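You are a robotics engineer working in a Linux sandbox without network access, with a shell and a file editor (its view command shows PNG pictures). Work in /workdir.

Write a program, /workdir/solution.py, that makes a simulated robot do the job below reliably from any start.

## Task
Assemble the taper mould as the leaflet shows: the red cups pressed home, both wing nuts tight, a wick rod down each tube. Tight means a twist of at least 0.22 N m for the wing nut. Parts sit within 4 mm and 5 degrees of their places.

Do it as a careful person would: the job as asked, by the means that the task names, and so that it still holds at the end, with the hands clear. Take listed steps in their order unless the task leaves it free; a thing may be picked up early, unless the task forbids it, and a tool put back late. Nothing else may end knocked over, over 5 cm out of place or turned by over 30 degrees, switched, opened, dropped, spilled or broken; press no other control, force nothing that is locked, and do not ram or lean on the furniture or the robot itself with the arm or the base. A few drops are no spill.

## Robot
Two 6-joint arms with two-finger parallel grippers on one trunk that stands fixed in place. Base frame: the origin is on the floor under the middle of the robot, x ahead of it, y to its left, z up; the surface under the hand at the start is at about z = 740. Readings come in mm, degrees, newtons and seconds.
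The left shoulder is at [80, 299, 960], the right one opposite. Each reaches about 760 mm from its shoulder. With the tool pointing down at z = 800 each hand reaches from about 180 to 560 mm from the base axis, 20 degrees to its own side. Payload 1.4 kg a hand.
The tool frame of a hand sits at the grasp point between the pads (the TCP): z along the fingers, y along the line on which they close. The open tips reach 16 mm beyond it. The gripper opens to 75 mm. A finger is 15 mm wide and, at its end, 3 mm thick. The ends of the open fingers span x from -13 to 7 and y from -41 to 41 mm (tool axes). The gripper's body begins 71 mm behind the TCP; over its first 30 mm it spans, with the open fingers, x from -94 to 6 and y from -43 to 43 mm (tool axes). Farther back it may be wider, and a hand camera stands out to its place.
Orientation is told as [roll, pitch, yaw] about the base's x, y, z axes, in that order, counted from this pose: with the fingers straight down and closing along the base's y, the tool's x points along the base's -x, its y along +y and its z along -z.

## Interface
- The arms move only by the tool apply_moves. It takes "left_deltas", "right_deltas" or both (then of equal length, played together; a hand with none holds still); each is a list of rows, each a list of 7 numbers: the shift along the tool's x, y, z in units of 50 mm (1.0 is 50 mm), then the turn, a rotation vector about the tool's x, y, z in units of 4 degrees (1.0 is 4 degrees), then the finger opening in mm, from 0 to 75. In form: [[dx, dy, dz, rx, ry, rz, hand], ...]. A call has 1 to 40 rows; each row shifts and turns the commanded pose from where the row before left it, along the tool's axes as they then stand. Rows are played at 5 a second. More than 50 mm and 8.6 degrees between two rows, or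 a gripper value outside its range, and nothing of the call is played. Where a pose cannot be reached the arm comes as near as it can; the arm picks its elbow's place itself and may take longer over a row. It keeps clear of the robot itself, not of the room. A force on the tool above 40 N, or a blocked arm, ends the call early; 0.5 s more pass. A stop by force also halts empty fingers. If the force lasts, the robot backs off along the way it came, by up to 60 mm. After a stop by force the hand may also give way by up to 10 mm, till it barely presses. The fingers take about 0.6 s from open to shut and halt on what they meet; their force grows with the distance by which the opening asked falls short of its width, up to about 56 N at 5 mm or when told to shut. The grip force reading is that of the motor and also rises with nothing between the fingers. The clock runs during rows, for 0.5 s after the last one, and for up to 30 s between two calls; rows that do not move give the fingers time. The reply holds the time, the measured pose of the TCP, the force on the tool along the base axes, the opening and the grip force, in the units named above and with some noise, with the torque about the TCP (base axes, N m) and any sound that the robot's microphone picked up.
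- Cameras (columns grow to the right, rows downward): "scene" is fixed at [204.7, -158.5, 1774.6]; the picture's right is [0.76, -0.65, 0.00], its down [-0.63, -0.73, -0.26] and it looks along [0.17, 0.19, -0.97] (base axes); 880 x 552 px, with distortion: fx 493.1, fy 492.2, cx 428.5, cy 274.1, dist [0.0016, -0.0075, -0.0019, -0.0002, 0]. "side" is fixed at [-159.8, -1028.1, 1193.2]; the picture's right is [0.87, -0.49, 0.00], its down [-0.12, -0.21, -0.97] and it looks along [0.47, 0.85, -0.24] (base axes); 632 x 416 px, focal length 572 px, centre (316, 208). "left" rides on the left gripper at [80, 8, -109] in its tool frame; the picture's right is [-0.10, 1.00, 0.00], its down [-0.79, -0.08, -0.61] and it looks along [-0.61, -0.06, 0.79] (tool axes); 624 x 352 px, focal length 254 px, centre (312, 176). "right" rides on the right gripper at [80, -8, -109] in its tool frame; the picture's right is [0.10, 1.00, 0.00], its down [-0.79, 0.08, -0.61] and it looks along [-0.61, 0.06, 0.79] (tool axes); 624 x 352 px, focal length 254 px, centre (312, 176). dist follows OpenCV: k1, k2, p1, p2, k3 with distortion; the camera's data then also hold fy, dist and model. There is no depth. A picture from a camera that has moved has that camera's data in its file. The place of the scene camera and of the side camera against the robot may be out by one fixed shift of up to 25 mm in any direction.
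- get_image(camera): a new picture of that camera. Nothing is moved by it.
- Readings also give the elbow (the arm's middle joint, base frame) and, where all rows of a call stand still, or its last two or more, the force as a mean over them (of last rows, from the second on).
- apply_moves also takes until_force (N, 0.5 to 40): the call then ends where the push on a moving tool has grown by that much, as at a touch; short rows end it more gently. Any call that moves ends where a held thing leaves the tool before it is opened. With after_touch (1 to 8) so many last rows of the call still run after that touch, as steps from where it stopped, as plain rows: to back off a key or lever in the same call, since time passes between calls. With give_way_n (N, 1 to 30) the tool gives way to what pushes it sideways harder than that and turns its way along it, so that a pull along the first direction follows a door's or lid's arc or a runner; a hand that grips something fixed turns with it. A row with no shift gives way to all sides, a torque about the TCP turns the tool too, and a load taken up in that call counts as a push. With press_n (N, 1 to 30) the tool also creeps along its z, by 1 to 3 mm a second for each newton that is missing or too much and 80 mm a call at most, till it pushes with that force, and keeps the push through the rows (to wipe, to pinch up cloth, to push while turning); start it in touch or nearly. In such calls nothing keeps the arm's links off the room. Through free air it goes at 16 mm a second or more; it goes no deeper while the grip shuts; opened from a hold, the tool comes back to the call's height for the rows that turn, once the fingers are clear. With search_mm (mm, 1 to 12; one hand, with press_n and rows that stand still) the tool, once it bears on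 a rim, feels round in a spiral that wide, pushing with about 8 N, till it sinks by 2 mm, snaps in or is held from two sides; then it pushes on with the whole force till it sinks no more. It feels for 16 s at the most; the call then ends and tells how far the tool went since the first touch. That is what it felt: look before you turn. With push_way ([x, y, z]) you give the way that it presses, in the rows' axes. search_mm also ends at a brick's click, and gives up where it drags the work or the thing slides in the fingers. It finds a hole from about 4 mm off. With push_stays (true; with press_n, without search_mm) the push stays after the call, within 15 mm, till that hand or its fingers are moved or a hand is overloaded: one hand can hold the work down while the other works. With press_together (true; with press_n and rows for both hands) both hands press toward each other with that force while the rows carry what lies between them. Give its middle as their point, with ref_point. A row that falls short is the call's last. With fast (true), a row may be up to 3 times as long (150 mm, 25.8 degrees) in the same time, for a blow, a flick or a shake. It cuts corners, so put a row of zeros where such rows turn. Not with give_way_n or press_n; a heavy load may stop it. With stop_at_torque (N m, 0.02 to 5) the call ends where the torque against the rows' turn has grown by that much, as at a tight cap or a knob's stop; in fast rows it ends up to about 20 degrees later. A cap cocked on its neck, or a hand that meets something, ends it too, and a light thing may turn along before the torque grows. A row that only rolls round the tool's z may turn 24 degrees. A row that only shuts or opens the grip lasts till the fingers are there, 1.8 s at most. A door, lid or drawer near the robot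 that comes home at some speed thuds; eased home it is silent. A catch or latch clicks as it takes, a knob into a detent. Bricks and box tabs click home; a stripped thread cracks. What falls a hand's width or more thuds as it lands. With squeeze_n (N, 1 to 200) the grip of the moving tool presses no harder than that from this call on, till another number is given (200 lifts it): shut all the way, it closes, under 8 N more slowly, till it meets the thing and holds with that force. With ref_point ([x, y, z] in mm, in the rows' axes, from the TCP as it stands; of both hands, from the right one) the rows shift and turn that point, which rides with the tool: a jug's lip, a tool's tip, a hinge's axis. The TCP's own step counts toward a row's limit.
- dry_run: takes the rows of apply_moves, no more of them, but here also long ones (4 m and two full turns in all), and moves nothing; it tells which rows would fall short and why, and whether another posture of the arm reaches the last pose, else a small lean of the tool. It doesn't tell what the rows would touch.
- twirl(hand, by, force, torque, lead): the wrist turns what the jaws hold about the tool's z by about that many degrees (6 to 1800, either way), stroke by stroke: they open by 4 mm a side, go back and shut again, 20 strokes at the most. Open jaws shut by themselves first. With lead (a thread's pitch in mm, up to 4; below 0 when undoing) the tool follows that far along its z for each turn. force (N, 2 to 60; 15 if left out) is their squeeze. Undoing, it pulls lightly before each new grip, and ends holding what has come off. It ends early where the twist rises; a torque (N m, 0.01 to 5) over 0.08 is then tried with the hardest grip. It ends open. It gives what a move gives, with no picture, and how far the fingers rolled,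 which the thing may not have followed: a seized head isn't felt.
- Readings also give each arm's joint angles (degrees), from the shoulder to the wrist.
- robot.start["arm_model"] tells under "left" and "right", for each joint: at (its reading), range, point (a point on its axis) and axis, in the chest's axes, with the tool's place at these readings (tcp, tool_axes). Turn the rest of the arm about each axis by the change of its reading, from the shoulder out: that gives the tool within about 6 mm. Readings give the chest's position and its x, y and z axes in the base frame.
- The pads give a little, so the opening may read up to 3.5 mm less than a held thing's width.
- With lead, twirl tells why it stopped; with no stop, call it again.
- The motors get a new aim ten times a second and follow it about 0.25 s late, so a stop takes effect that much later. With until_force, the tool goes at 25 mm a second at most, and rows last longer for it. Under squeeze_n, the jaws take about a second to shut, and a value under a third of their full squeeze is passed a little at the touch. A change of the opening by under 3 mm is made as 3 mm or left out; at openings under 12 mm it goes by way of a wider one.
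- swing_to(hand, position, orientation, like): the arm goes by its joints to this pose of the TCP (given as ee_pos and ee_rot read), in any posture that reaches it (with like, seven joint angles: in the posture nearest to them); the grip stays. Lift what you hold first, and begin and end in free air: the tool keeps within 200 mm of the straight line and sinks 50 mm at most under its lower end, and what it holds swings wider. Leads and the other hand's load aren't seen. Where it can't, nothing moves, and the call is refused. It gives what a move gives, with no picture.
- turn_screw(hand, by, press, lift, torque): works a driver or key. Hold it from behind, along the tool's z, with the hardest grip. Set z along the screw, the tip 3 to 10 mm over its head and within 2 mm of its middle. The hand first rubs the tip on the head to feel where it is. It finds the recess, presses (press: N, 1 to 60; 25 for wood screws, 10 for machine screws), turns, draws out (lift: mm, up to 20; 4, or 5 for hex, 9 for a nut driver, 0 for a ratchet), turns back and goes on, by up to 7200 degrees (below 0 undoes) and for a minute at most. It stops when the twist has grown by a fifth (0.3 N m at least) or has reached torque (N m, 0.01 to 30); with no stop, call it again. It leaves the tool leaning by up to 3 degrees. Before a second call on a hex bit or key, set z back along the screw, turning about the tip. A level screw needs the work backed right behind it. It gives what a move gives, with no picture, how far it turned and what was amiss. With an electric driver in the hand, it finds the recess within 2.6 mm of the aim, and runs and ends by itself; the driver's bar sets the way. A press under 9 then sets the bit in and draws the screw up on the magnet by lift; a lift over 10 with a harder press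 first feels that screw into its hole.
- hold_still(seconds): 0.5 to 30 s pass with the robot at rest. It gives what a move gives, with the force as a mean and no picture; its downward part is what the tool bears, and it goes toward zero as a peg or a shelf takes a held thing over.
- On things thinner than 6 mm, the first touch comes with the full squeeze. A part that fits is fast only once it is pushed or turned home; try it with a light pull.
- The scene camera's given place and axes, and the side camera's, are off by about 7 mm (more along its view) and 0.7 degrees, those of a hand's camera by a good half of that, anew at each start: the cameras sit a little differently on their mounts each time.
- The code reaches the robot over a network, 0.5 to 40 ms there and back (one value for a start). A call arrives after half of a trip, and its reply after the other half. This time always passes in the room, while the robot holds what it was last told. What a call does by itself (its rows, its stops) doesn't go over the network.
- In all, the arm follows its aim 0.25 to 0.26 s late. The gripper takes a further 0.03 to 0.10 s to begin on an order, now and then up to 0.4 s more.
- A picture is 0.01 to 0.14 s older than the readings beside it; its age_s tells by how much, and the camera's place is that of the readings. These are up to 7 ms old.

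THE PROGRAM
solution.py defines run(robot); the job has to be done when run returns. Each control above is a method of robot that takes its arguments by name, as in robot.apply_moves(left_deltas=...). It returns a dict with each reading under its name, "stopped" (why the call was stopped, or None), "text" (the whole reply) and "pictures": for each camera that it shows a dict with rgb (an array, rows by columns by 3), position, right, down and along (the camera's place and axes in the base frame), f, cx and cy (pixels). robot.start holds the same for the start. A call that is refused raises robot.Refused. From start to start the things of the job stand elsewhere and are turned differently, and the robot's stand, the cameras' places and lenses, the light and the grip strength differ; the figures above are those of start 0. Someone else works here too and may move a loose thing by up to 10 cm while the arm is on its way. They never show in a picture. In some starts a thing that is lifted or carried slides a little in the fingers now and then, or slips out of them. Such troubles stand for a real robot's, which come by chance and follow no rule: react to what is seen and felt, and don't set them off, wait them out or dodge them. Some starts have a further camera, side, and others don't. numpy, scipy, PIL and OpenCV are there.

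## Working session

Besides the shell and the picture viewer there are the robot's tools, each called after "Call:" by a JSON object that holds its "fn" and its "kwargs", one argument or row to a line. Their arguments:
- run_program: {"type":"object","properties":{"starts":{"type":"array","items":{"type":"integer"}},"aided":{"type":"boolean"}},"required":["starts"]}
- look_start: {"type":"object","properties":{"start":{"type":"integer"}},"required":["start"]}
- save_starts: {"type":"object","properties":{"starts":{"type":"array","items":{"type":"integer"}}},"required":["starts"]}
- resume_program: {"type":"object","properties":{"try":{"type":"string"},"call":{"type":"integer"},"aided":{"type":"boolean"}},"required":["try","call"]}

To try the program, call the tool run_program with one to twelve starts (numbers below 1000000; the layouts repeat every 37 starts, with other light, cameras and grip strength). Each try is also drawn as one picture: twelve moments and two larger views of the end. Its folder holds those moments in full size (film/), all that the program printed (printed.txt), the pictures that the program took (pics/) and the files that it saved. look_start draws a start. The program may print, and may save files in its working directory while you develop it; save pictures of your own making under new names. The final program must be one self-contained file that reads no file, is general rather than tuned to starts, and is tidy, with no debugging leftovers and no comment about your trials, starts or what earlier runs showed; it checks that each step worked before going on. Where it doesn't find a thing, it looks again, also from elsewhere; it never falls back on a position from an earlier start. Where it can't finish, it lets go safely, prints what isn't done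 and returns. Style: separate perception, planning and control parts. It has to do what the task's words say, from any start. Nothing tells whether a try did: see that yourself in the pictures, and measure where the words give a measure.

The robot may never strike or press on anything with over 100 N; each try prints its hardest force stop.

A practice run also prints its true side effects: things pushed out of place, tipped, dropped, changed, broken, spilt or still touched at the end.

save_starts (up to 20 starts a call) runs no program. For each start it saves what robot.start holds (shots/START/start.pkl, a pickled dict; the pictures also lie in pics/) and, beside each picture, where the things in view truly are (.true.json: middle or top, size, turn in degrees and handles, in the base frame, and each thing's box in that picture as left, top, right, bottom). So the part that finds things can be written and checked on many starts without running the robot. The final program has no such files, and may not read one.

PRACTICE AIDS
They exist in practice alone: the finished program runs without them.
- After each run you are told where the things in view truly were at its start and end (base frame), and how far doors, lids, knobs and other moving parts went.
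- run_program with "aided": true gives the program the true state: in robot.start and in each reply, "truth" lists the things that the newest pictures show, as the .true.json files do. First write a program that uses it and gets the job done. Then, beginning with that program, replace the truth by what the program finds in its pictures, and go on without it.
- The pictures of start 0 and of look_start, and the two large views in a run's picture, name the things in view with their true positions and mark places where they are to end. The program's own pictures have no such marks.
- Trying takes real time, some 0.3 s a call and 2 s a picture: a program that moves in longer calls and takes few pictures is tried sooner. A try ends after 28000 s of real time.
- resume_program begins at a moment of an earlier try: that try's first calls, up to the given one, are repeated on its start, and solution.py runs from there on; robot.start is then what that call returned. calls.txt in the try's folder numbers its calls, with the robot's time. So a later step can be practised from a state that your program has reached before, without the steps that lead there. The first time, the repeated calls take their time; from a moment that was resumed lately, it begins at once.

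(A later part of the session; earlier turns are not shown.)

Call:
{"fn": "run_program", "kwargs": {
  "starts": [111,112,113,117,122,127,132,146],
  "aided": true
}}

```text
start 111: the program ran to its end; ended at 665 s after 344 calls; force stops 0; side effects: tip cup0 is still touched; picture: runs/022_start111/film.png
truly, at the start (base frame, mm): mould tube middle [367.0, 179.0, 794.0], turned 23.0 degrees; wick rod middle [364.0, -290.0, 810.0], turned -90.0 degrees; mould tube middle [372.0, 121.0, 794.0], turned 68.0 degrees; wick rod middle [434.0, -291.0, 810.0], turned -90.0 degrees; mould tube middle [458.0, 365.0, 794.0], turned 141.0 degrees; wick rod middle [504.0, -290.0, 810.0], turned -90.0 degrees; mould tube middle [506.0, 271.0, 794.0], turned 41.0 degrees; wick rod middle [576.0, -290.0, 810.0], turned -90.0 degrees; guide plate middle [587.0, 30.0, 771.0], turned -90.0 degrees; tip cup middle [461.0, 443.0, 756.0], turned -175.0 degrees; tip cup middle [371.0, 288.0, 768.0], turned -156.0 degrees; tip cup middle [323.0, 5.0, 768.0], turned -21.0 degrees; tip cup middle [658.0, 273.0, 756.0], turned 88.0 degrees; wing nut middle [371.0, -221.0, 760.0], turned -45.0 degrees; wing nut middle [563.0, -155.0, 760.0], turned -54.0 degrees; mould base middle [460.0, 30.0, 812.0], turned -90.0 degrees
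truly, at the end (base frame, mm): mould tube middle [367.0, 178.0, 794.0], turned 24.0 degrees; wick rod middle [365.0, -290.0, 810.0], turned -90.0 degrees; mould tube middle [372.0, 120.0, 794.0], turned 68.0 degrees; wick rod middle [435.0, -291.0, 810.0], turned -90.0 degrees; mould tube middle [458.0, 364.0, 794.0], turned 141.0 degrees; wick rod middle [505.0, -290.0, 810.0], turned -90.0 degrees; mould tube middle [506.0, 270.0, 794.0], turned 41.0 degrees; wick rod middle [576.0, -291.0, 810.0], turned -90.0 degrees; guide plate middle [588.0, 29.0, 771.0], turned -90.0 degrees; tip cup middle [151.0, 499.0, 1006.0], turned 107.0 degrees; tip cup middle [461.0, 55.0, 782.0], turned 148.0 degrees; tip cup middle [461.0, 107.0, 782.0], turned 8.0 degrees; tip cup middle [658.0, 273.0, 756.0], turned 88.0 degrees; wing nut middle [371.0, -222.0, 760.0], turned -45.0 degrees; wing nut middle [564.0, -156.0, 760.0], turned -53.0 degrees
done False

start 112: the program ran to its end; ended at 1924 s after 824 calls; force stops 0; side effects: none; picture: runs/022_start112/film.png
truly, at the start (base frame, mm): mould tube middle [460.0, 295.0, 794.0], turned -152.0 degrees; wick rod middle [414.0, -289.0, 810.0], turned -90.0 degrees; mould tube middle [586.0, 313.0, 794.0], turned 76.0 degrees; wick rod middle [484.0, -290.0, 810.0], turned -90.0 degrees; mould tube middle [390.0, 279.0, 794.0], turned 2.0 degrees; wick rod middle [554.0, -290.0, 810.0], turned -90.0 degrees; mould tube middle [389.0, 194.0, 794.0], turned 97.0 degrees; wick rod middle [626.0, -290.0, 810.0], turned -90.0 degrees; guide plate middle [637.0, 30.0, 771.0], turned -90.0 degrees; tip cup middle [369.0, -12.0, 768.0], turned 64.0 degrees; tip cup middle [634.0, 403.0, 768.0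], turned 69.0 degrees; tip cup middle [609.0, 223.0, 768.0], turned -141.0 degrees; tip cup middle [463.0, 237.0, 768.0], turned -94.0 degrees; wing nut middle [612.0, -204.0, 760.0], turned -168.0 degrees; wing nut middle [507.0, -204.0, 760.0], turned -63.0 degrees
truly, at the end (base frame, mm): mould tube middle [510.0, 4.0, 826.0], turned -117.0 degrees; wick rod middle [510.0, 56.0, 828.0], turned 15.0 degrees; mould tube middle [511.0, -48.0, 827.0], turned 42.0 degrees; wick rod middle [511.0, 4.0, 828.0], turned -91.0 degrees; mould tube middle [510.0, 56.0, 826.0], turned -28.0 degrees; wick rod middle [506.0, 10.0, 835.0], turned 88.0 degrees; mould tube middle [510.0, 108.0, 826.0], turned 82.0 degrees; wick rod middle [643.0, 50.0, 810.0], turned -45.0 degrees; guide plate middle [511.0, 30.0, 849.0], turned -90.0 degrees; tip cup middle [510.0, 108.0, 782.0], turned 64.0 degrees; tip cup middle [510.0, -48.0, 783.0], turned -1.0 degrees; tip cup middle [510.0, 4.0, 782.0], turned -179.0 degrees; tip cup middle [510.0, 56.0, 782.0], turned -79.0 degrees; wing nut middle [510.0, -102.0, 863.0], turned 100.0 degrees; wing nut middle [510.0, 162.0, 863.0], turned 49.0 degrees
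done False

start 113: the program ran to its end; ended at 890 s after 424 calls; force stops 0; side effects: none; picture: runs/022_start113/film.png
truly, at the start (base frame, mm): mould tube middle [269.0, 94.0, 752.0], turned 89.0 degrees; wick rod middle [364.0, -340.0, 810.0], turned -90.0 degrees; mould tube middle [524.0, 239.0, 794.0], turned -31.0 degrees; wick rod middle [434.0, -341.0, 810.0], turned -90.0 degrees; mould tube middle [447.0, 244.0, 794.0], turned 161.0 degrees; wick rod middle [504.0, -340.0, 810.0], turned -90.0 degrees; mould tube middle [620.0, 319.0, 794.0], turned 99.0 degrees; wick rod middle [576.0, -340.0, 810.0], turned -90.0 degrees; guide plate middle [587.0, -20.0, 771.0], turned -90.0 degrees; tip cup middle [326.0, 178.0, 768.0], turned 16.0 degrees; tip cup middle [359.0, 24.0, 768.0], turned 128.0 degrees; tip cup middle [469.0, 196.0, 768.0], turned -77.0 degrees; tip cup middle [397.0, 349.0, 768.0], turned -74.0 degrees; wing nut middle [473.0, -415.0, 748.0], turned 29.0 degrees; wing nut middle [498.0, -275.0, 760.0], turned 78.0 degrees; mould base middle [460.0, -20.0, 812.0], turned -90.0 degrees
truly, at the end (base frame, mm): mould tube middle [341.0, -6.0, 765.0], turned 0.0 degrees; wick rod middle [364.0, -339.0, 810.0], turned -90.0 degrees; mould tube middle [460.0, 6.0, 826.0], turned -60.0 degrees; wick rod middle [434.0, -341.0, 810.0], turned -90.0 degrees; mould tube middle [460.0, 58.0, 826.0], turned 134.0 degrees; wick rod middle [504.0, -340.0, 810.0], turned -90.0 degrees; mould tube middle [460.0, -47.0, 827.0], turned 42.0 degrees; wick rod middle [576.0, -340.0, 810.0], turned -90.0 degrees; guide plate middle [587.0, -20.0, 771.0], turned -90.0 degrees; tip cup middle [460.0, 58.0, 782.0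], turned -37.0 degrees; tip cup middle [460.0, -98.0, 782.0], turned 134.0 degrees; tip cup middle [460.0, -46.0, 783.0], turned -146.0 degrees; tip cup middle [460.0, 6.0, 782.0], turned -140.0 degrees; wing nut middle [473.0, -415.0, 748.0], turned 29.0 degrees; wing nut middle [498.0, -275.0, 760.0], turned 78.0 degrees
done False

start 117: the program ran to its end; ended at 674 s after 384 calls; force stops 0; side effects: tip cup2 is still touched; picture: runs/022_start117/film.png
truly, at the start (base frame, mm): mould tube middle [433.0, 252.0, 794.0], turned -153.0 degrees; wick rod middle [414.0, -440.0, 810.0], turned -90.0 degrees; mould tube middle [368.0, -34.0, 794.0], turned 147.0 degrees; wick rod middle [484.0, -441.0, 810.0], turned -90.0 degrees; mould tube middle [521.0, 205.0, 794.0], turned -105.0 degrees; wick rod middle [554.0, -440.0, 810.0], turned -90.0 degrees; mould tube middle [598.0, 209.0, 794.0], turned 17.0 degrees; wick rod middle [626.0, -441.0, 810.0], turned -90.0 degrees; guide plate middle [637.0, -120.0, 771.0], turned -90.0 degrees; tip cup middle [479.0, 149.0, 768.0], turned -45.0 degrees; tip cup middle [421.0, 26.0, 768.0], turned 15.0 degrees; tip cup middle [393.0, 173.0, 768.0], turned 28.0 degrees; tip cup middle [551.0, 142.0, 768.0], turned 61.0 degrees; wing nut middle [426.0, -389.0, 760.0], turned -112.0 degrees; wing nut middle [479.0, -396.0, 760.0], turned -13.0 degrees
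truly, at the end (base frame, mm): mould tube middle [433.0, 252.0, 794.0], turned -153.0 degrees; wick rod middle [414.0, -439.0, 810.0], turned -90.0 degrees; mould tube middle [368.0, -34.0, 794.0], turned 147.0 degrees; wick rod middle [484.0, -441.0, 810.0], turned -90.0 degrees; mould tube middle [521.0, 205.0, 794.0], turned -105.0 degrees; wick rod middle [554.0, -440.0, 810.0], turned -90.0 degrees; mould tube middle [598.0, 209.0, 794.0], turned 17.0 degrees; wick rod middle [626.0, -440.0, 810.0], turned -90.0 degrees; guide plate middle [637.0, -120.0, 771.0], turned -90.0 degrees; tip cup middle [479.0, 149.0, 768.0], turned -45.0 degrees; tip cup middle [510.0, -146.0, 782.0], turned -7.0 degrees; tip cup middle [157.0, -490.0, 1003.0], turned -85.0 degrees; tip cup middle [551.0, 142.0, 768.0], turned 61.0 degrees; wing nut middle [426.0, -389.0, 760.0], turned -112.0 degrees; wing nut middle [479.0, -396.0, 760.0], turned -13.0 degrees
done False

start 122: the program ran to its end; ended at 1096 s after 640 calls; force stops 0; side effects: none; picture: runs/022_start122/film.png
truly, at the start (base frame, mm): mould tube middle [339.0, 403.0, 752.0], turned 5.0 degrees; wick rod middle [314.0, -340.0, 810.0], turned -90.0 degrees; mould tube middle [512.0, 340.0, 794.0], turned -84.0 degrees; wick rod middle [384.0, -341.0, 810.0], turned -90.0 degrees; mould tube middle [239.0, 410.0, 752.0], turned 2.0 degrees; wick rod middle [454.0, -340.0, 810.0], turned -90.0 degrees; mould tube middle [576.0, 256.0, 794.0], turned 147.0 degrees; wick rod middle [526.0, -340.0, 810.0], turned -90.0 degrees; guide plate middle [537.0, -20.0, 771.0], turned -90.0 degrees; tip cup middle [424.0, 289.0, 768.0], turned 147.0 degrees; tip cup middle [267.0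, 116.0, 768.0], turned 45.0 degrees; tip cup middle [292.0, 214.0, 768.0], turned 93.0 degrees; tip cup middle [307.0, -15.0, 768.0], turned -31.0 degrees; wing nut middle [291.0, -399.0, 757.0], turned -75.0 degrees; wing nut middle [421.0, -209.0, 760.0], turned 57.0 degrees; mould base middle [410.0, -20.0, 812.0], turned -90.0 degrees
truly, at the end (base frame, mm): mould tube middle [410.0, -98.0, 826.0], turned -165.0 degrees; wick rod middle [315.0, -339.0, 810.0], turned -90.0 degrees; mould tube middle [410.0, 58.0, 826.0], turned -114.0 degrees; wick rod middle [384.0, -341.0, 810.0], turned -90.0 degrees; mould tube middle [411.0, 6.0, 826.0], turned -128.0 degrees; wick rod middle [456.0, -341.0, 810.0], turned -90.0 degrees; mould tube middle [410.0, -46.0, 826.0], turned 102.0 degrees; wick rod middle [526.0, -341.0, 810.0], turned -90.0 degrees; guide plate middle [410.0, -20.0, 849.0], turned -90.0 degrees; tip cup middle [410.0, -46.0, 782.0], turned 86.0 degrees; tip cup middle [410.0, 58.0, 782.0], turned 71.0 degrees; tip cup middle [410.0, 6.0, 782.0], turned 63.0 degrees; tip cup middle [410.0, -98.0, 782.0], turned -56.0 degrees; wing nut middle [292.0, -399.0, 757.0], turned -76.0 degrees; wing nut middle [290.0, 13.0, 760.0], turned 179.0 degrees
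done False

start 127: the program ran to its end; ended at 579 s after 340 calls; force stops 0; side effects: none; picture: runs/022_start127/film.png
truly, at the start (base frame, mm): mould tube middle [524.0, 286.0, 794.0], turned 101.0 degrees; wick rod middle [364.0, -289.0, 810.0], turned -90.0 degrees; mould tube middle [319.0, 143.0, 794.0], turned 165.0 degrees; wick rod middle [434.0, -290.0, 810.0], turned -90.0 degrees; mould tube middle [342.0, 459.0, 752.0], turned 2.0 degrees; wick rod middle [504.0, -290.0, 810.0], turned -90.0 degrees; mould tube middle [543.0, 383.0, 794.0], turned 6.0 degrees; wick rod middle [576.0, -290.0, 810.0], turned -90.0 degrees; guide plate middle [587.0, 30.0, 771.0], turned -90.0 degrees; tip cup middle [342.0, 70.0, 768.0], turned 96.0 degrees; tip cup middle [464.0, 314.0, 768.0], turned 95.0 degrees; tip cup middle [332.0, 253.0, 768.0], turned 84.0 degrees; tip cup middle [338.0, 193.0, 768.0], turned 142.0 degrees; wing nut middle [472.0, -251.0, 760.0], turned -107.0 degrees; wing nut middle [464.0, -183.0, 760.0], turned -115.0 degrees; mould base middle [460.0, 30.0, 812.0], turned -90.0 degrees
truly, at the end (base frame, mm): mould tube middle [460.0, 108.0, 826.0], turned 71.0 degrees; wick rod middle [364.0, -289.0, 810.0], turned -90.0 degrees; mould tube middle [460.0, 56.0, 826.0], turned 165.0 degrees; wick rod middle [434.0, -290.0, 810.0], turned -90.0 degrees; mould tube middle [342.0, 459.0, 752.0], turned 2.0 degrees; wick rod middle [504.0, -290.0, 810.0], turned -90.0 degrees; mould tube middle [460.0, 4.0, 826.0], turned -71.0 degrees; wick rod middle [576.0, -290.0, 810.0], turned -90.0 degrees; guide plate middle [587.0, 30.0, 771.0], turned -90.0 degrees; tip cup middle [460.0, 56.0, 782.0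], turned 123.0 degrees; tip cup middle [460.0, -48.0, 782.0], turned 12.0 degrees; tip cup middle [460.0, 108.0, 782.0], turned 67.0 degrees; tip cup middle [460.0, 4.0, 782.0], turned 71.0 degrees; wing nut middle [472.0, -251.0, 760.0], turned -107.0 degrees; wing nut middle [464.0, -183.0, 760.0], turned -115.0 degrees
done False

start 132: the program ran to its end; ended at 1470 s after 680 calls; force stops 0; side effects: none; picture: runs/022_start132/film.png
truly, at the start (base frame, mm): mould tube middle [307.0, 32.0, 794.0], turned -78.0 degrees; wick rod middle [314.0, -290.0, 810.0], turned -90.0 degrees; mould tube middle [302.0, 103.0, 794.0], turned 42.0 degrees; wick rod middle [384.0, -291.0, 810.0], turned -90.0 degrees; mould tube middle [350.0, 403.0, 794.0], turned 107.0 degrees; wick rod middle [454.0, -290.0, 810.0], turned -90.0 degrees; mould tube middle [471.0, 233.0, 794.0], turned 96.0 degrees; wick rod middle [526.0, -290.0, 810.0], turned -90.0 degrees; guide plate middle [537.0, 30.0, 771.0], turned -90.0 degrees; tip cup middle [310.0, 187.0, 768.0], turned 26.0 degrees; tip cup middle [472.0, 374.0, 768.0], turned 51.0 degrees; tip cup middle [568.0, 440.0, 756.0], turned 0.0 degrees; tip cup middle [571.0, 347.0, 768.0], turned 150.0 degrees; wing nut middle [306.0, -217.0, 760.0], turned 176.0 degrees; wing nut middle [364.0, -210.0, 760.0], turned 123.0 degrees; mould base middle [410.0, 30.0, 812.0], turned -90.0 degrees
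truly, at the end (base frame, mm): mould tube middle [411.0, 108.0, 826.0], turned -63.0 degrees; wick rod middle [411.0, 106.0, 828.0], turned 0.0 degrees; mould tube middle [410.0, 55.0, 826.0], turned 56.0 degrees; wick rod middle [410.0, 4.0, 828.0], turned 178.0 degrees; mould tube middle [410.0, 3.0, 826.0], turned 46.0 degrees; wick rod middle [411.0, 56.0, 828.0], turned 172.0 degrees; mould tube middle [410.0, -48.0, 826.0], turned 37.0 degrees; wick rod middle [410.0, -47.0, 828.0], turned -180.0 degrees; guide plate middle [410.0, 29.0, 849.0], turned -90.0 degrees; tip cup middle [410.0, 4.0, 782.0], turned 17.0 degrees; tip cup middle [410.0, 108.0, 782.0], turned -7.0 degrees; tip cup middle [410.0, -48.0, 782.0], turned 134.0 degrees; tip cup middle [410.0, 56.0, 782.0], turned 104.0 degrees; wing nut middle [410.0, -102.0, 863.0], turned 98.0 degrees; wing nut middle [410.0, 162.0, 863.0], turned -125.0 degrees
done True

start 146: the program ran to its end; ended at 1163 s after 564 calls; force stops 0; side effects: none; picture: runs/022_start146/film.png
truly, at the start (base frame, mm): mould tube middle [529.0, 267.0, 794.0], turned -77.0 degrees; wick rod middle [364.0, -339.0, 810.0], turned -90.0 degrees; mould tube middle [428.0, 237.0, 794.0], turned 47.0 degrees; wick rod middle [434.0, -340.0, 810.0], turned -90.0 degrees; mould tube middle [358.0, 337.0, 794.0], turned -175.0 degrees; wick rod middle [504.0, -340.0, 810.0], turned -90.0 degrees; mould tube middle [582.0, 358.0, 794.0], turned 92.0 degrees; wick rod middle [576.0, -340.0, 810.0], turned -90.0 degrees; guide plate middle [587.0, -20.0, 771.0], turned -90.0 degrees; tip cup middle [352.0, -123.0, 768.0], turned -5.0 degrees; tip cup middle [286.0, 239.0, 756.0], turned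 88.0 degrees; tip cup middle [410.0, 355.0, 768.0], turned 169.0 degrees; tip cup middle [311.0, 134.0, 768.0], turned 175.0 degrees; wing nut middle [453.0, -269.0, 760.0], turned 77.0 degrees; wing nut middle [359.0, -391.0, 760.0], turned -8.0 degrees
truly, at the end (base frame, mm): mould tube middle [460.0, -98.0, 826.0], turned -152.0 degrees; wick rod middle [365.0, -339.0, 810.0], turned -90.0 degrees; mould tube middle [460.0, 58.0, 826.0], turned 32.0 degrees; wick rod middle [436.0, -340.0, 810.0], turned -90.0 degrees; mould tube middle [460.0, -46.0, 826.0], turned 130.0 degrees; wick rod middle [506.0, -339.0, 810.0], turned -90.0 degrees; mould tube middle [460.0, 6.0, 826.0], turned 64.0 degrees; wick rod middle [576.0, -340.0, 810.0], turned -90.0 degrees; guide plate middle [460.0, -20.0, 849.0], turned -90.0 degrees; tip cup middle [460.0, -98.0, 782.0], turned -13.0 degrees; tip cup middle [460.0, -46.0, 782.0], turned -54.0 degrees; tip cup middle [460.0, 58.0, 782.0], turned 122.0 degrees; tip cup middle [460.0, 6.0, 782.0], turned 169.0 degrees; wing nut middle [536.0, 120.0, 760.0], turned 22.0 degrees; wing nut middle [460.0, -152.0, 863.0], turned 85.0 degrees
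done False
```

```bash
cd /workdir; cat dev/lg.sh; for s in 111 112 113 117 122 127 132 146; do echo "== $s"; grep -E "INTERR|LOSE|SEARCH|LOOK FAILED|Traceback|!!.*[a-z] " runs/022_start$s/log.txt | grep -v "heard: snap" | cut -c1-150 | awk '{k=$0; sub(/^ *[0-9]+ +[0-9]+ /,"",k); if(k==p){n++} else {if(n)print "     x" n+1; n=0; print}; p=k} END{if(n)print "     x" n+1}'; done
```

```text
#!/bin/bash
# lg.sh run from to [pattern]
grep -E "${4:-sunk|pressed|settled|INTERR|!!|PUT|TAKE|let go|held|Error}" /workdir/runs/$1/log.txt | sed -E 's/cpu[0-9.]+ //; s/ M \[[^]]*\]//; s/ tyaw -?[0-9]+//; s/ n=[0-9]+//; s/ +/ /g; s/\[ /[/g' | awk -v a=$2 -v b=$3 '$1>=a && $1<=b' | cut -c1-${W:-165}
== 111
  60  113   LOSE tube [-104.   47.  794.] tilt 0
 111  215    !! stopped in row 4 (left hand): the arm was blocked; the commanded pose is now the measured one
 112  216 INTERR Trying again: the cup doesn't snap in.
 133  264    !! stopped in row 4 (left hand): the arm was blocked; the commanded pose is now the measured one
 134  265 INTERR Trying again: the cup doesn't snap in.
 150  305    !! stopped in row 4 (left hand): the arm was blocked; the commanded pose is now the measured one
 151  306 INTERR Trying again: the cup doesn't snap in.
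 165  334    !! stopped in row 4 (left hand): the arm was blocked; the commanded pose is now the measured one
 166  336 INTERR Trying again: the cup doesn't snap in.
 182  382    !! stopped in row 4 (left hand): the arm was blocked; the commanded pose is now the measured one
 183  383 INTERR Trying again: the cup doesn't snap in.
 198  414    !! stopped in row 4 (left hand): the arm was blocked; the commanded pose is now the measured one
 199  415 INTERR Trying again: the cup doesn't snap in.
 212  435    !! stopped in row 4 (left hand): the arm was blocked; the commanded pose is now the measured one
 213  436 INTERR Trying again: the cup doesn't snap in.
 226  456    !! stopped in row 4 (left hand): the arm was blocked; the commanded pose is now the measured one
 227  458 INTERR Trying again: the cup doesn't snap in.
 241  486    !! stopped in row 4 (left hand): the arm was blocked; the commanded pose is now the measured one
 242  487 INTERR Trying again: the cup doesn't snap in.
 253  503    !! stopped in row 4 (left hand): the arm was blocked; the commanded pose is now the measured one
 254  504 INTERR Trying again: the cup doesn't snap in.
 265  520    !! stopped in row 4 (left hand): the arm was blocked; the commanded pose is now the measured one
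 266  522 INTERR Trying again: the cup doesn't snap in.
 279  548    !! stopped in row 4 (left hand): the arm was blocked; the commanded pose is now the measured one
 280  549 INTERR Trying again: the cup doesn't snap in.
 295  580    !! stopped in row 4 (left hand): the arm was blocked; the commanded pose is now the measured one
 296  581 INTERR Trying again: the cup doesn't snap in.
 307  597    !! stopped in row 4 (left hand): the arm was blocked; the commanded pose is now the measured one
 308  598 INTERR Trying again: the cup doesn't snap in.
 320  616    !! stopped in row 4 (left hand): the arm was blocked; the commanded pose is now the measured one
 321  617 INTERR Trying again: the cup doesn't snap in.
 339  652    !! stopped in row 4 (left hand): the arm was blocked; the commanded pose is now the measured one
 340  654 INTERR Trying again: the cup doesn't snap in.
== 112
  79  146   LOOK FAILED
 103  202    !! stopped in row 4 (left hand): the arm was blocked; the commanded pose is now the measured one
 104  203 INTERR Trying again: the cup doesn't snap in.
 125  268 INTERR Trying again: the cup doesn't go in.
 324  664 INTERR Trying again: the tube doesn't go in.
 507 1138    !! stopped in row 7 (left hand): the torque grew by the amount asked; the commanded pose is now the measured one
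 528 1173 INTERR Trying again: the fingers shut to 12.7 mm on the wing nut.
 532 1179   LOSE nut [ 112.6 -376.4  765.9] tilt 46
 532 1179 INTERR Trying again: the part isn't where it was.
 536 1185 INTERR Trying again: the part lies otherwise than it seemed.
     x3
 655 1556    !! stopped in row 5 (right hand): the torque grew by the amount asked; the commanded pose is now the measured one
 672 1583   LOOK FAILED
     x5
 734 1695   LOSE rod [ 96.5  41.8 755.7] tilt 90
 752 1740 INTERR Trying again: no way to take a wick rod.
 757 1754   LOSE rod [ 43.4  61.9 779.7] tilt 90
 757 1754 INTERR Trying again: no way to take a wick rod.
 763 1772   LOSE rod [162.6  -6.  755.8] tilt 90
 763 1772 INTERR Trying again: no way to take a wick rod.
 768 1788   LOSE rod [ 132.6 -315.8  755.8] tilt 90
 768 1788 INTERR Trying again: no way to take a wick rod.
 773 1804   LOSE rod [-102.6  210.5  755.7] tilt 90
 773 1804 INTERR Trying again: no way to take a wick rod.
     x2
 781 1817   LOSE rod [-104.9  112.4  755.8] tilt 90
 781 1817   LOSE rod [-99.  105.9 755.8] tilt 90
 781 1817 INTERR Trying again: no way to take a wick rod.
     x2
 791 1846   LOSE rod [ 108.  -190.4  755.7] tilt 90
 791 1846   LOSE rod [101.5  56.4 755.8] tilt 90
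 791 1846 INTERR Trying again: no way to take a wick rod.
     x6
 816 1898   LOSE rod [  70.2 -262.7  799.5] tilt 90
 816 1898 INTERR Trying again: the part isn't where it was.
 821 1914   LOSE rod [165.5 -19.4 755.7] tilt 90
 821 1914 INTERR Trying again: no way to take a wick rod.
== 113
  15   30   LOSE tube [-190.3  115.3  752. ] tilt 90 err [0.7 1.3 0. ] ttilt 90 tyaw 89
  45   89    !! stopped in row 5 (right hand): the held thing left the tool; the commanded pose is now the measured one
  45   89 INTERR Trying again: stopped in row 5 (right hand): the held thing left the tool; the commanded pose is now the measured one.
  46   90   LOSE cup [-100.8   43.6  797. ] tilt 0 err [ 0.2 -0.4 29. ] ttilt 0 tyaw 129
  48   93 SEARCH cup
  50   98   LOSE tube [-225.1  252.6  752. ] tilt 90
 143  263 INTERR Trying again: the fingers shut to 0.0 mm on the cup.
 148  270   LOSE cup [  9.4 216.1 767.4] tilt 0
 205  402 INTERR Trying again: the tube doesn't go in.
     x2
 309  638    !! stopped in row 5 (right hand): the held thing left the tool; the commanded pose is now the measured one
 309  638 INTERR Trying again: stopped in row 5 (right hand): the held thing left the tool; the commanded pose is now the measured one.
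 310  639   LOSE tube [-192.6  115.1  786.5] tilt 90
 312  642 SEARCH tube
 318  656   LOSE tube [-193.3   64.4  751.8] tilt 90 err [-0.3  0.4 -0.2] ttilt 90 tyaw 89
 318  656 INTERR Trying again: the part isn't where it was.
 320  659 SEARCH tube
 326  672   LOSE tube [-193.3   63.6  751.7] tilt 90 err [-0.3 -0.4 -0.3] ttilt 90 tyaw 89
 326  672 INTERR Trying again: the part isn't where it was.
 328  675 SEARCH tube
 334  689   LOSE tube [-193.2   64.5  751.6] tilt 90 err [-0.2  0.5 -0.4] ttilt 90 tyaw 89
 334  689 INTERR Trying again: the part isn't where it was.
 336  692 SEARCH tube
 342  705   LOSE tube [-193.3   63.7  751.6] tilt 90 err [-0.3 -0.3 -0.4] ttilt 90 tyaw 89
 342  705 INTERR Trying again: the part isn't where it was.
 344  708 SEARCH tube
 350  722   LOSE tube [-193.2   64.5  751.6] tilt 90 err [-0.2  0.5 -0.4] ttilt 90 tyaw 89
 350  722 INTERR Trying again: the part isn't where it was.
 352  725 SEARCH tube
 358  739   LOSE tube [-193.2   63.7  751.6] tilt 90 err [-0.2 -0.3 -0.4] ttilt 90 tyaw 89
 358  739 INTERR Trying again: the part isn't where it was.
 362  746   LOSE tube [-218.1   64.2  751.8] tilt 90 err [-25.1   0.2  -0.2] ttilt 90 tyaw 89
 362  746 INTERR Trying again: no way to take a tube.
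 364  749 SEARCH tube
 388  803   LOSE tube [-121.6   24.1  765. ] tilt 90 err [-2.6 10.1 -0. ] ttilt 90 tyaw 0
 388  803 INTERR Trying again: the part isn't where it was.
 393  818   LOSE rod [ -96. -320.  810.] tilt 0 err [ 0. -1. -0.] ttilt 1 tyaw -90
 393  818   LOSE tube [-125.6   69.   765.1] tilt 90
 393  818 INTERR Trying again: the part isn't where it was.
 395  821 SEARCH wick rod
 399  833   LOSE rod [ -96. -320.  810.] tilt 0 err [ 0. -1. -0.] ttilt 1 tyaw -90
 401  835   LOSE tube [-119.2    2.9  764.8] tilt 90 err [ -0.2 -11.1  -0.2] ttilt 90 tyaw 0
 401  835 INTERR Trying again: the part isn't where it was.
 403  838 SEARCH wick rod
 407  850   LOSE tube [-119.   -11.4  764.9] tilt 90 err [  0.  -25.4  -0.1] ttilt 90 tyaw 0
 407  850   LOSE tube [-119.4    3.4  764.9] tilt 90 err [ -0.4 -10.6  -0.1] ttilt 90 tyaw 0
 407  850 INTERR Trying again: no way to take a tube.
 409  853 SEARCH tube
 413  865   LOSE rod [ -96. -320.  810.] tilt 0 err [ 0. -1. -0.] ttilt 1 tyaw -90
 415  867   LOSE tube [-118.9   20.6  765.2] tilt 90 err [0.1 6.6 0.2] ttilt 90 tyaw 0
 415  867 INTERR Trying again: the part isn't where it was.
 417  870 SEARCH wick rod
 421  882   LOSE tube [-119.2  -12.6  764.5] tilt 90 err [ -0.2 -26.6  -0.5] ttilt 90 tyaw 0
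 421  882 INTERR Trying again: no way to take a tube.
== 117
  26   56   LOSE tube [-228.3 -349.7  752. ] tilt 90
  86  165    !! stopped in row 4 (right hand): the arm was blocked; the commanded pose is now the measured one
  87  166 INTERR Trying again: the cup doesn't snap in.
 107  197    !! stopped in row 4 (right hand): the arm was blocked; the commanded pose is now the measured one
 108  198 INTERR Trying again: the cup doesn't snap in.
 123  221    !! stopped in row 4 (right hand): the arm was blocked; the commanded pose is now the measured one
 124  222 INTERR Trying again: the cup doesn't snap in.
 138  242    !! stopped in row 4 (right hand): the arm was blocked; the commanded pose is now the measured one
 139  244 INTERR Trying again: the cup doesn't snap in.
 156  268    !! stopped in row 4 (right hand): the arm was blocked; the commanded pose is now the measured one
 157  270 INTERR Trying again: the cup doesn't snap in.
 179  313    !! stopped in row 4 (right hand): the arm was blocked; the commanded pose is now the measured one
 180  314 INTERR Trying again: the cup doesn't snap in.
 202  356    !! stopped in row 4 (right hand): the arm was blocked; the commanded pose is now the measured one
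 203  357 INTERR Trying again: the cup doesn't snap in.
 223  388    !! stopped in row 4 (right hand): the arm was blocked; the commanded pose is now the measured one
 224  390 INTERR Trying again: the cup doesn't snap in.
 244  421    !! stopped in row 4 (right hand): the arm was blocked; the commanded pose is now the measured one
 245  422 INTERR Trying again: the cup doesn't snap in.
 258  440    !! stopped in row 4 (right hand): the arm was blocked; the commanded pose is now the measured one
 259  441 INTERR Trying again: the cup doesn't snap in.
 274  464    !! stopped in row 4 (right hand): the arm was blocked; the commanded pose is now the measured one
 275  465 INTERR Trying again: the cup doesn't snap in.
 297  507    !! stopped in row 4 (right hand): the arm was blocked; the commanded pose is now the measured one
 298  508 INTERR Trying again: the cup doesn't snap in.
 313  530    !! stopped in row 4 (right hand): the arm was blocked; the commanded pose is now the measured one
 314  532 INTERR Trying again: the cup doesn't snap in.
 340  596    !! stopped in row 4 (right hand): the arm was blocked; the commanded pose is now the measured one
 341  597 INTERR Trying again: the cup doesn't snap in.
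 363  639    !! stopped in row 4 (right hand): the arm was blocked; the commanded pose is now the measured one
 364  640 INTERR Trying again: the cup doesn't snap in.
 379  662    !! stopped in row 4 (right hand): the arm was blocked; the commanded pose is now the measured one
 380  664 INTERR Trying again: the cup doesn't snap in.
== 122
  30   62   LOSE tube [-75.5 424.2 752. ] tilt 90 err [-4.5  1.2  0. ] ttilt 90 tyaw 5
  36   72   LOSE tube [-225.8  278.7  752. ] tilt 90
  66  118 SEARCH tube
  73  129   LOOK FAILED
 108  187    !! stopped in row 6 (left hand): the held thing left the tool; the commanded pose is now the measured one
 108  187 INTERR Trying again: stopped in row 6 (left hand): the held thing left the tool; the commanded pose is now the measured one.
 109  188   LOSE cup [-69.9 190.4 854.3] tilt 1
 111  190 SEARCH cup
 113  194   LOSE tube [-230.  -169.3  752. ] tilt 90
 121  207   LOSE tube [-69.7 424.7 752. ] tilt 90 err [1.3 1.7 0. ] ttilt 90 tyaw 5
 138  234 SEARCH tube
 223  391   LOSE tube [-71.3 422.3 752. ] tilt 90 err [-0.3 -0.7 -0. ] ttilt 90 tyaw 5
 225  392   LOSE tube [-170.7  431.8  752. ] tilt 90 err [ 0.3  1.8 -0. ] ttilt 90 tyaw 2
 225  392 INTERR Trying again: the part isn't where it was.
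 227  395 SEARCH tube
== 127
  30   62   LOSE tube [-120.7  434.   752. ] tilt 90 err [-2.7  5.   0. ] ttilt 90 tyaw 2
  32   66   LOSE nut [   4.1 -212.7  760.4] tilt 95 err [0.1 0.3 0.4] ttilt 119 tyaw -115
  93  167   LOSE tube [-224.7  283.   752. ] tilt 90
 151  265   LOSE tube [-140.8  113.2  793.6] tilt 0 err [ 0.2  0.2 -0.4] ttilt 0 tyaw 165
 151  265 INTERR Trying again: the part isn't where it was.
 159  274   LOSE tube [ 64.5 256.  793.5] tilt 0 err [ 0.5 -0.  -0.5] ttilt 0 tyaw 101
 159  274 INTERR Trying again: the part isn't where it was.
 161  276 SEARCH tube
 163  281   LOSE tube [-251.8  344.5  752. ] tilt 90
 167  288   LOSE tube [-141.   113.2  794.1] tilt 0 err [0.  0.2 0.1] ttilt 0 tyaw 165
 167  288 INTERR Trying again: the part isn't where it was.
 169  290 SEARCH tube
 175  302   LOSE tube [-141.  113.  794.] tilt 0 err [-0.  0. -0.] ttilt 0 tyaw 165
 175  302 INTERR Trying again: the part isn't where it was.
 177  305 SEARCH tube
 183  316   LOSE tube [-141.  113.  794.] tilt 0 err [-0.  0. -0.] ttilt 0 tyaw 165
 183  316 INTERR Trying again: the part isn't where it was.
 185  319 SEARCH tube
 191  330   LOSE tube [ 64.5 256.2 793.9] tilt 0 err [ 0.5  0.2 -0.1] ttilt 0 tyaw 101
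 191  330 INTERR Trying again: the part isn't where it was.
 193  333 SEARCH tube
 199  344   LOSE tube [ 64.5 256.3 794. ] tilt 0 err [ 0.5  0.3 -0. ] ttilt 0 tyaw 101
 199  344 INTERR Trying again: the part isn't where it was.
 201  346 SEARCH tube
 209  359   LOSE tube [ 64.5 256.3 794. ] tilt 0 err [ 0.5  0.3 -0. ] ttilt 0 tyaw 101
 209  359 INTERR Trying again: the part isn't where it was.
 211  361 SEARCH tube
 282  487   LOSE tube [-246.8 -343.7  752. ] tilt 90
 282  487   LOSE tube [-232.5 -295.   752. ] tilt 90
 299  520   LOSE tube [-118.8  439.3  751.8] tilt 90 err [-0.8 10.3 -0.2] ttilt 90 tyaw 2
 299  520 INTERR Trying again: the part isn't where it was.
 301  523 SEARCH tube
 307  532   LOSE tube [-118.5  444.9  752. ] tilt 90 err [-0.5 15.9  0. ] ttilt 90 tyaw 2
 307  532 INTERR Trying again: the part isn't where it was.
 309  535 SEARCH tube
 313  542   LOSE tube [-121.1  422.7  752. ] tilt 90 err [-3.1 -6.3 -0. ] ttilt 90 tyaw 2
 313  542 INTERR Trying again: the part isn't where it was.
 315  544 SEARCH tube
 319  552 INTERR Trying again: the part lies otherwise than it seemed.
 323  558   LOSE tube [-120.1  428.9  751.9] tilt 90 err [-2.1 -0.1 -0.1] ttilt 90 tyaw 2
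 323  558 INTERR Trying again: no way to take a tube.
 329  565 INTERR Trying again: the part lies otherwise than it seemed.
     x3
== 132
 312  569    !! stopped in row 6 (right hand): the held thing left the tool; the commanded pose is now the measured one
 312  569 INTERR Trying again: stopped in row 6 (right hand): the held thing left the tool; the commanded pose is now the measured one.
 313  570   LOSE nut [-101.1 -129.5  790.5] tilt 119
 315  572 SEARCH wing nut
 319  583 INTERR Trying again: the part lies otherwise than it seemed.
 338  614   LOSE nut [-117.5   14.4  763.4] tilt 0 err [3.5 5.4 0.4] ttilt 0 tyaw 176
 338  614 INTERR Trying again: the part isn't where it was.
 416  863    !! stopped in row 7 (right hand): the torque grew by the amount asked; the commanded pose is now the measured one
 435  889   LOSE rod [  41.5 -291.9  755.7] tilt 90
 435  889   LOSE rod [  11.8 -292.9  755.7] tilt 90
 462  945 INTERR Trying again: the part lies otherwise than it seemed.
     x2
 549 1225    !! stopped in row 6 (left hand): the torque grew by the amount asked; the commanded pose is now the measured one
 565 1243   LOOK FAILED
     x2
== 146
  90  161   LOSE tube [-224.9  115.5  752. ] tilt 90
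 141  262   LOSE tube [-225.8  294.7  752. ] tilt 90
 310  584 INTERR Trying again: the part lies otherwise than it seemed.
     x4
 353  652    !! stopped in row 6 (right hand): the held thing left the tool; the commanded pose is now the measured one
 353  652 INTERR Trying again: stopped in row 6 (right hand): the held thing left the tool; the commanded pose is now the measured one.
 354  653   LOSE nut [-62.2 -33.5 861.3] tilt 2
 356  655 SEARCH wing nut
 440  927    !! stopped in row 7 (right hand): the torque grew by the amount asked; the commanded pose is now the measured one
 485 1007 INTERR Trying again: the part lies otherwise than it seemed.
 490 1022   LOSE nut [-123.5   10.8  759.7] tilt 126 err [-0.5 -1.2 -3.3] ttilt 0 tyaw 135
 490 1022 INTERR Trying again: the part isn't where it was.
 527 1097 INTERR Trying again: the fingers missed the nut on its stud.
     x5
```

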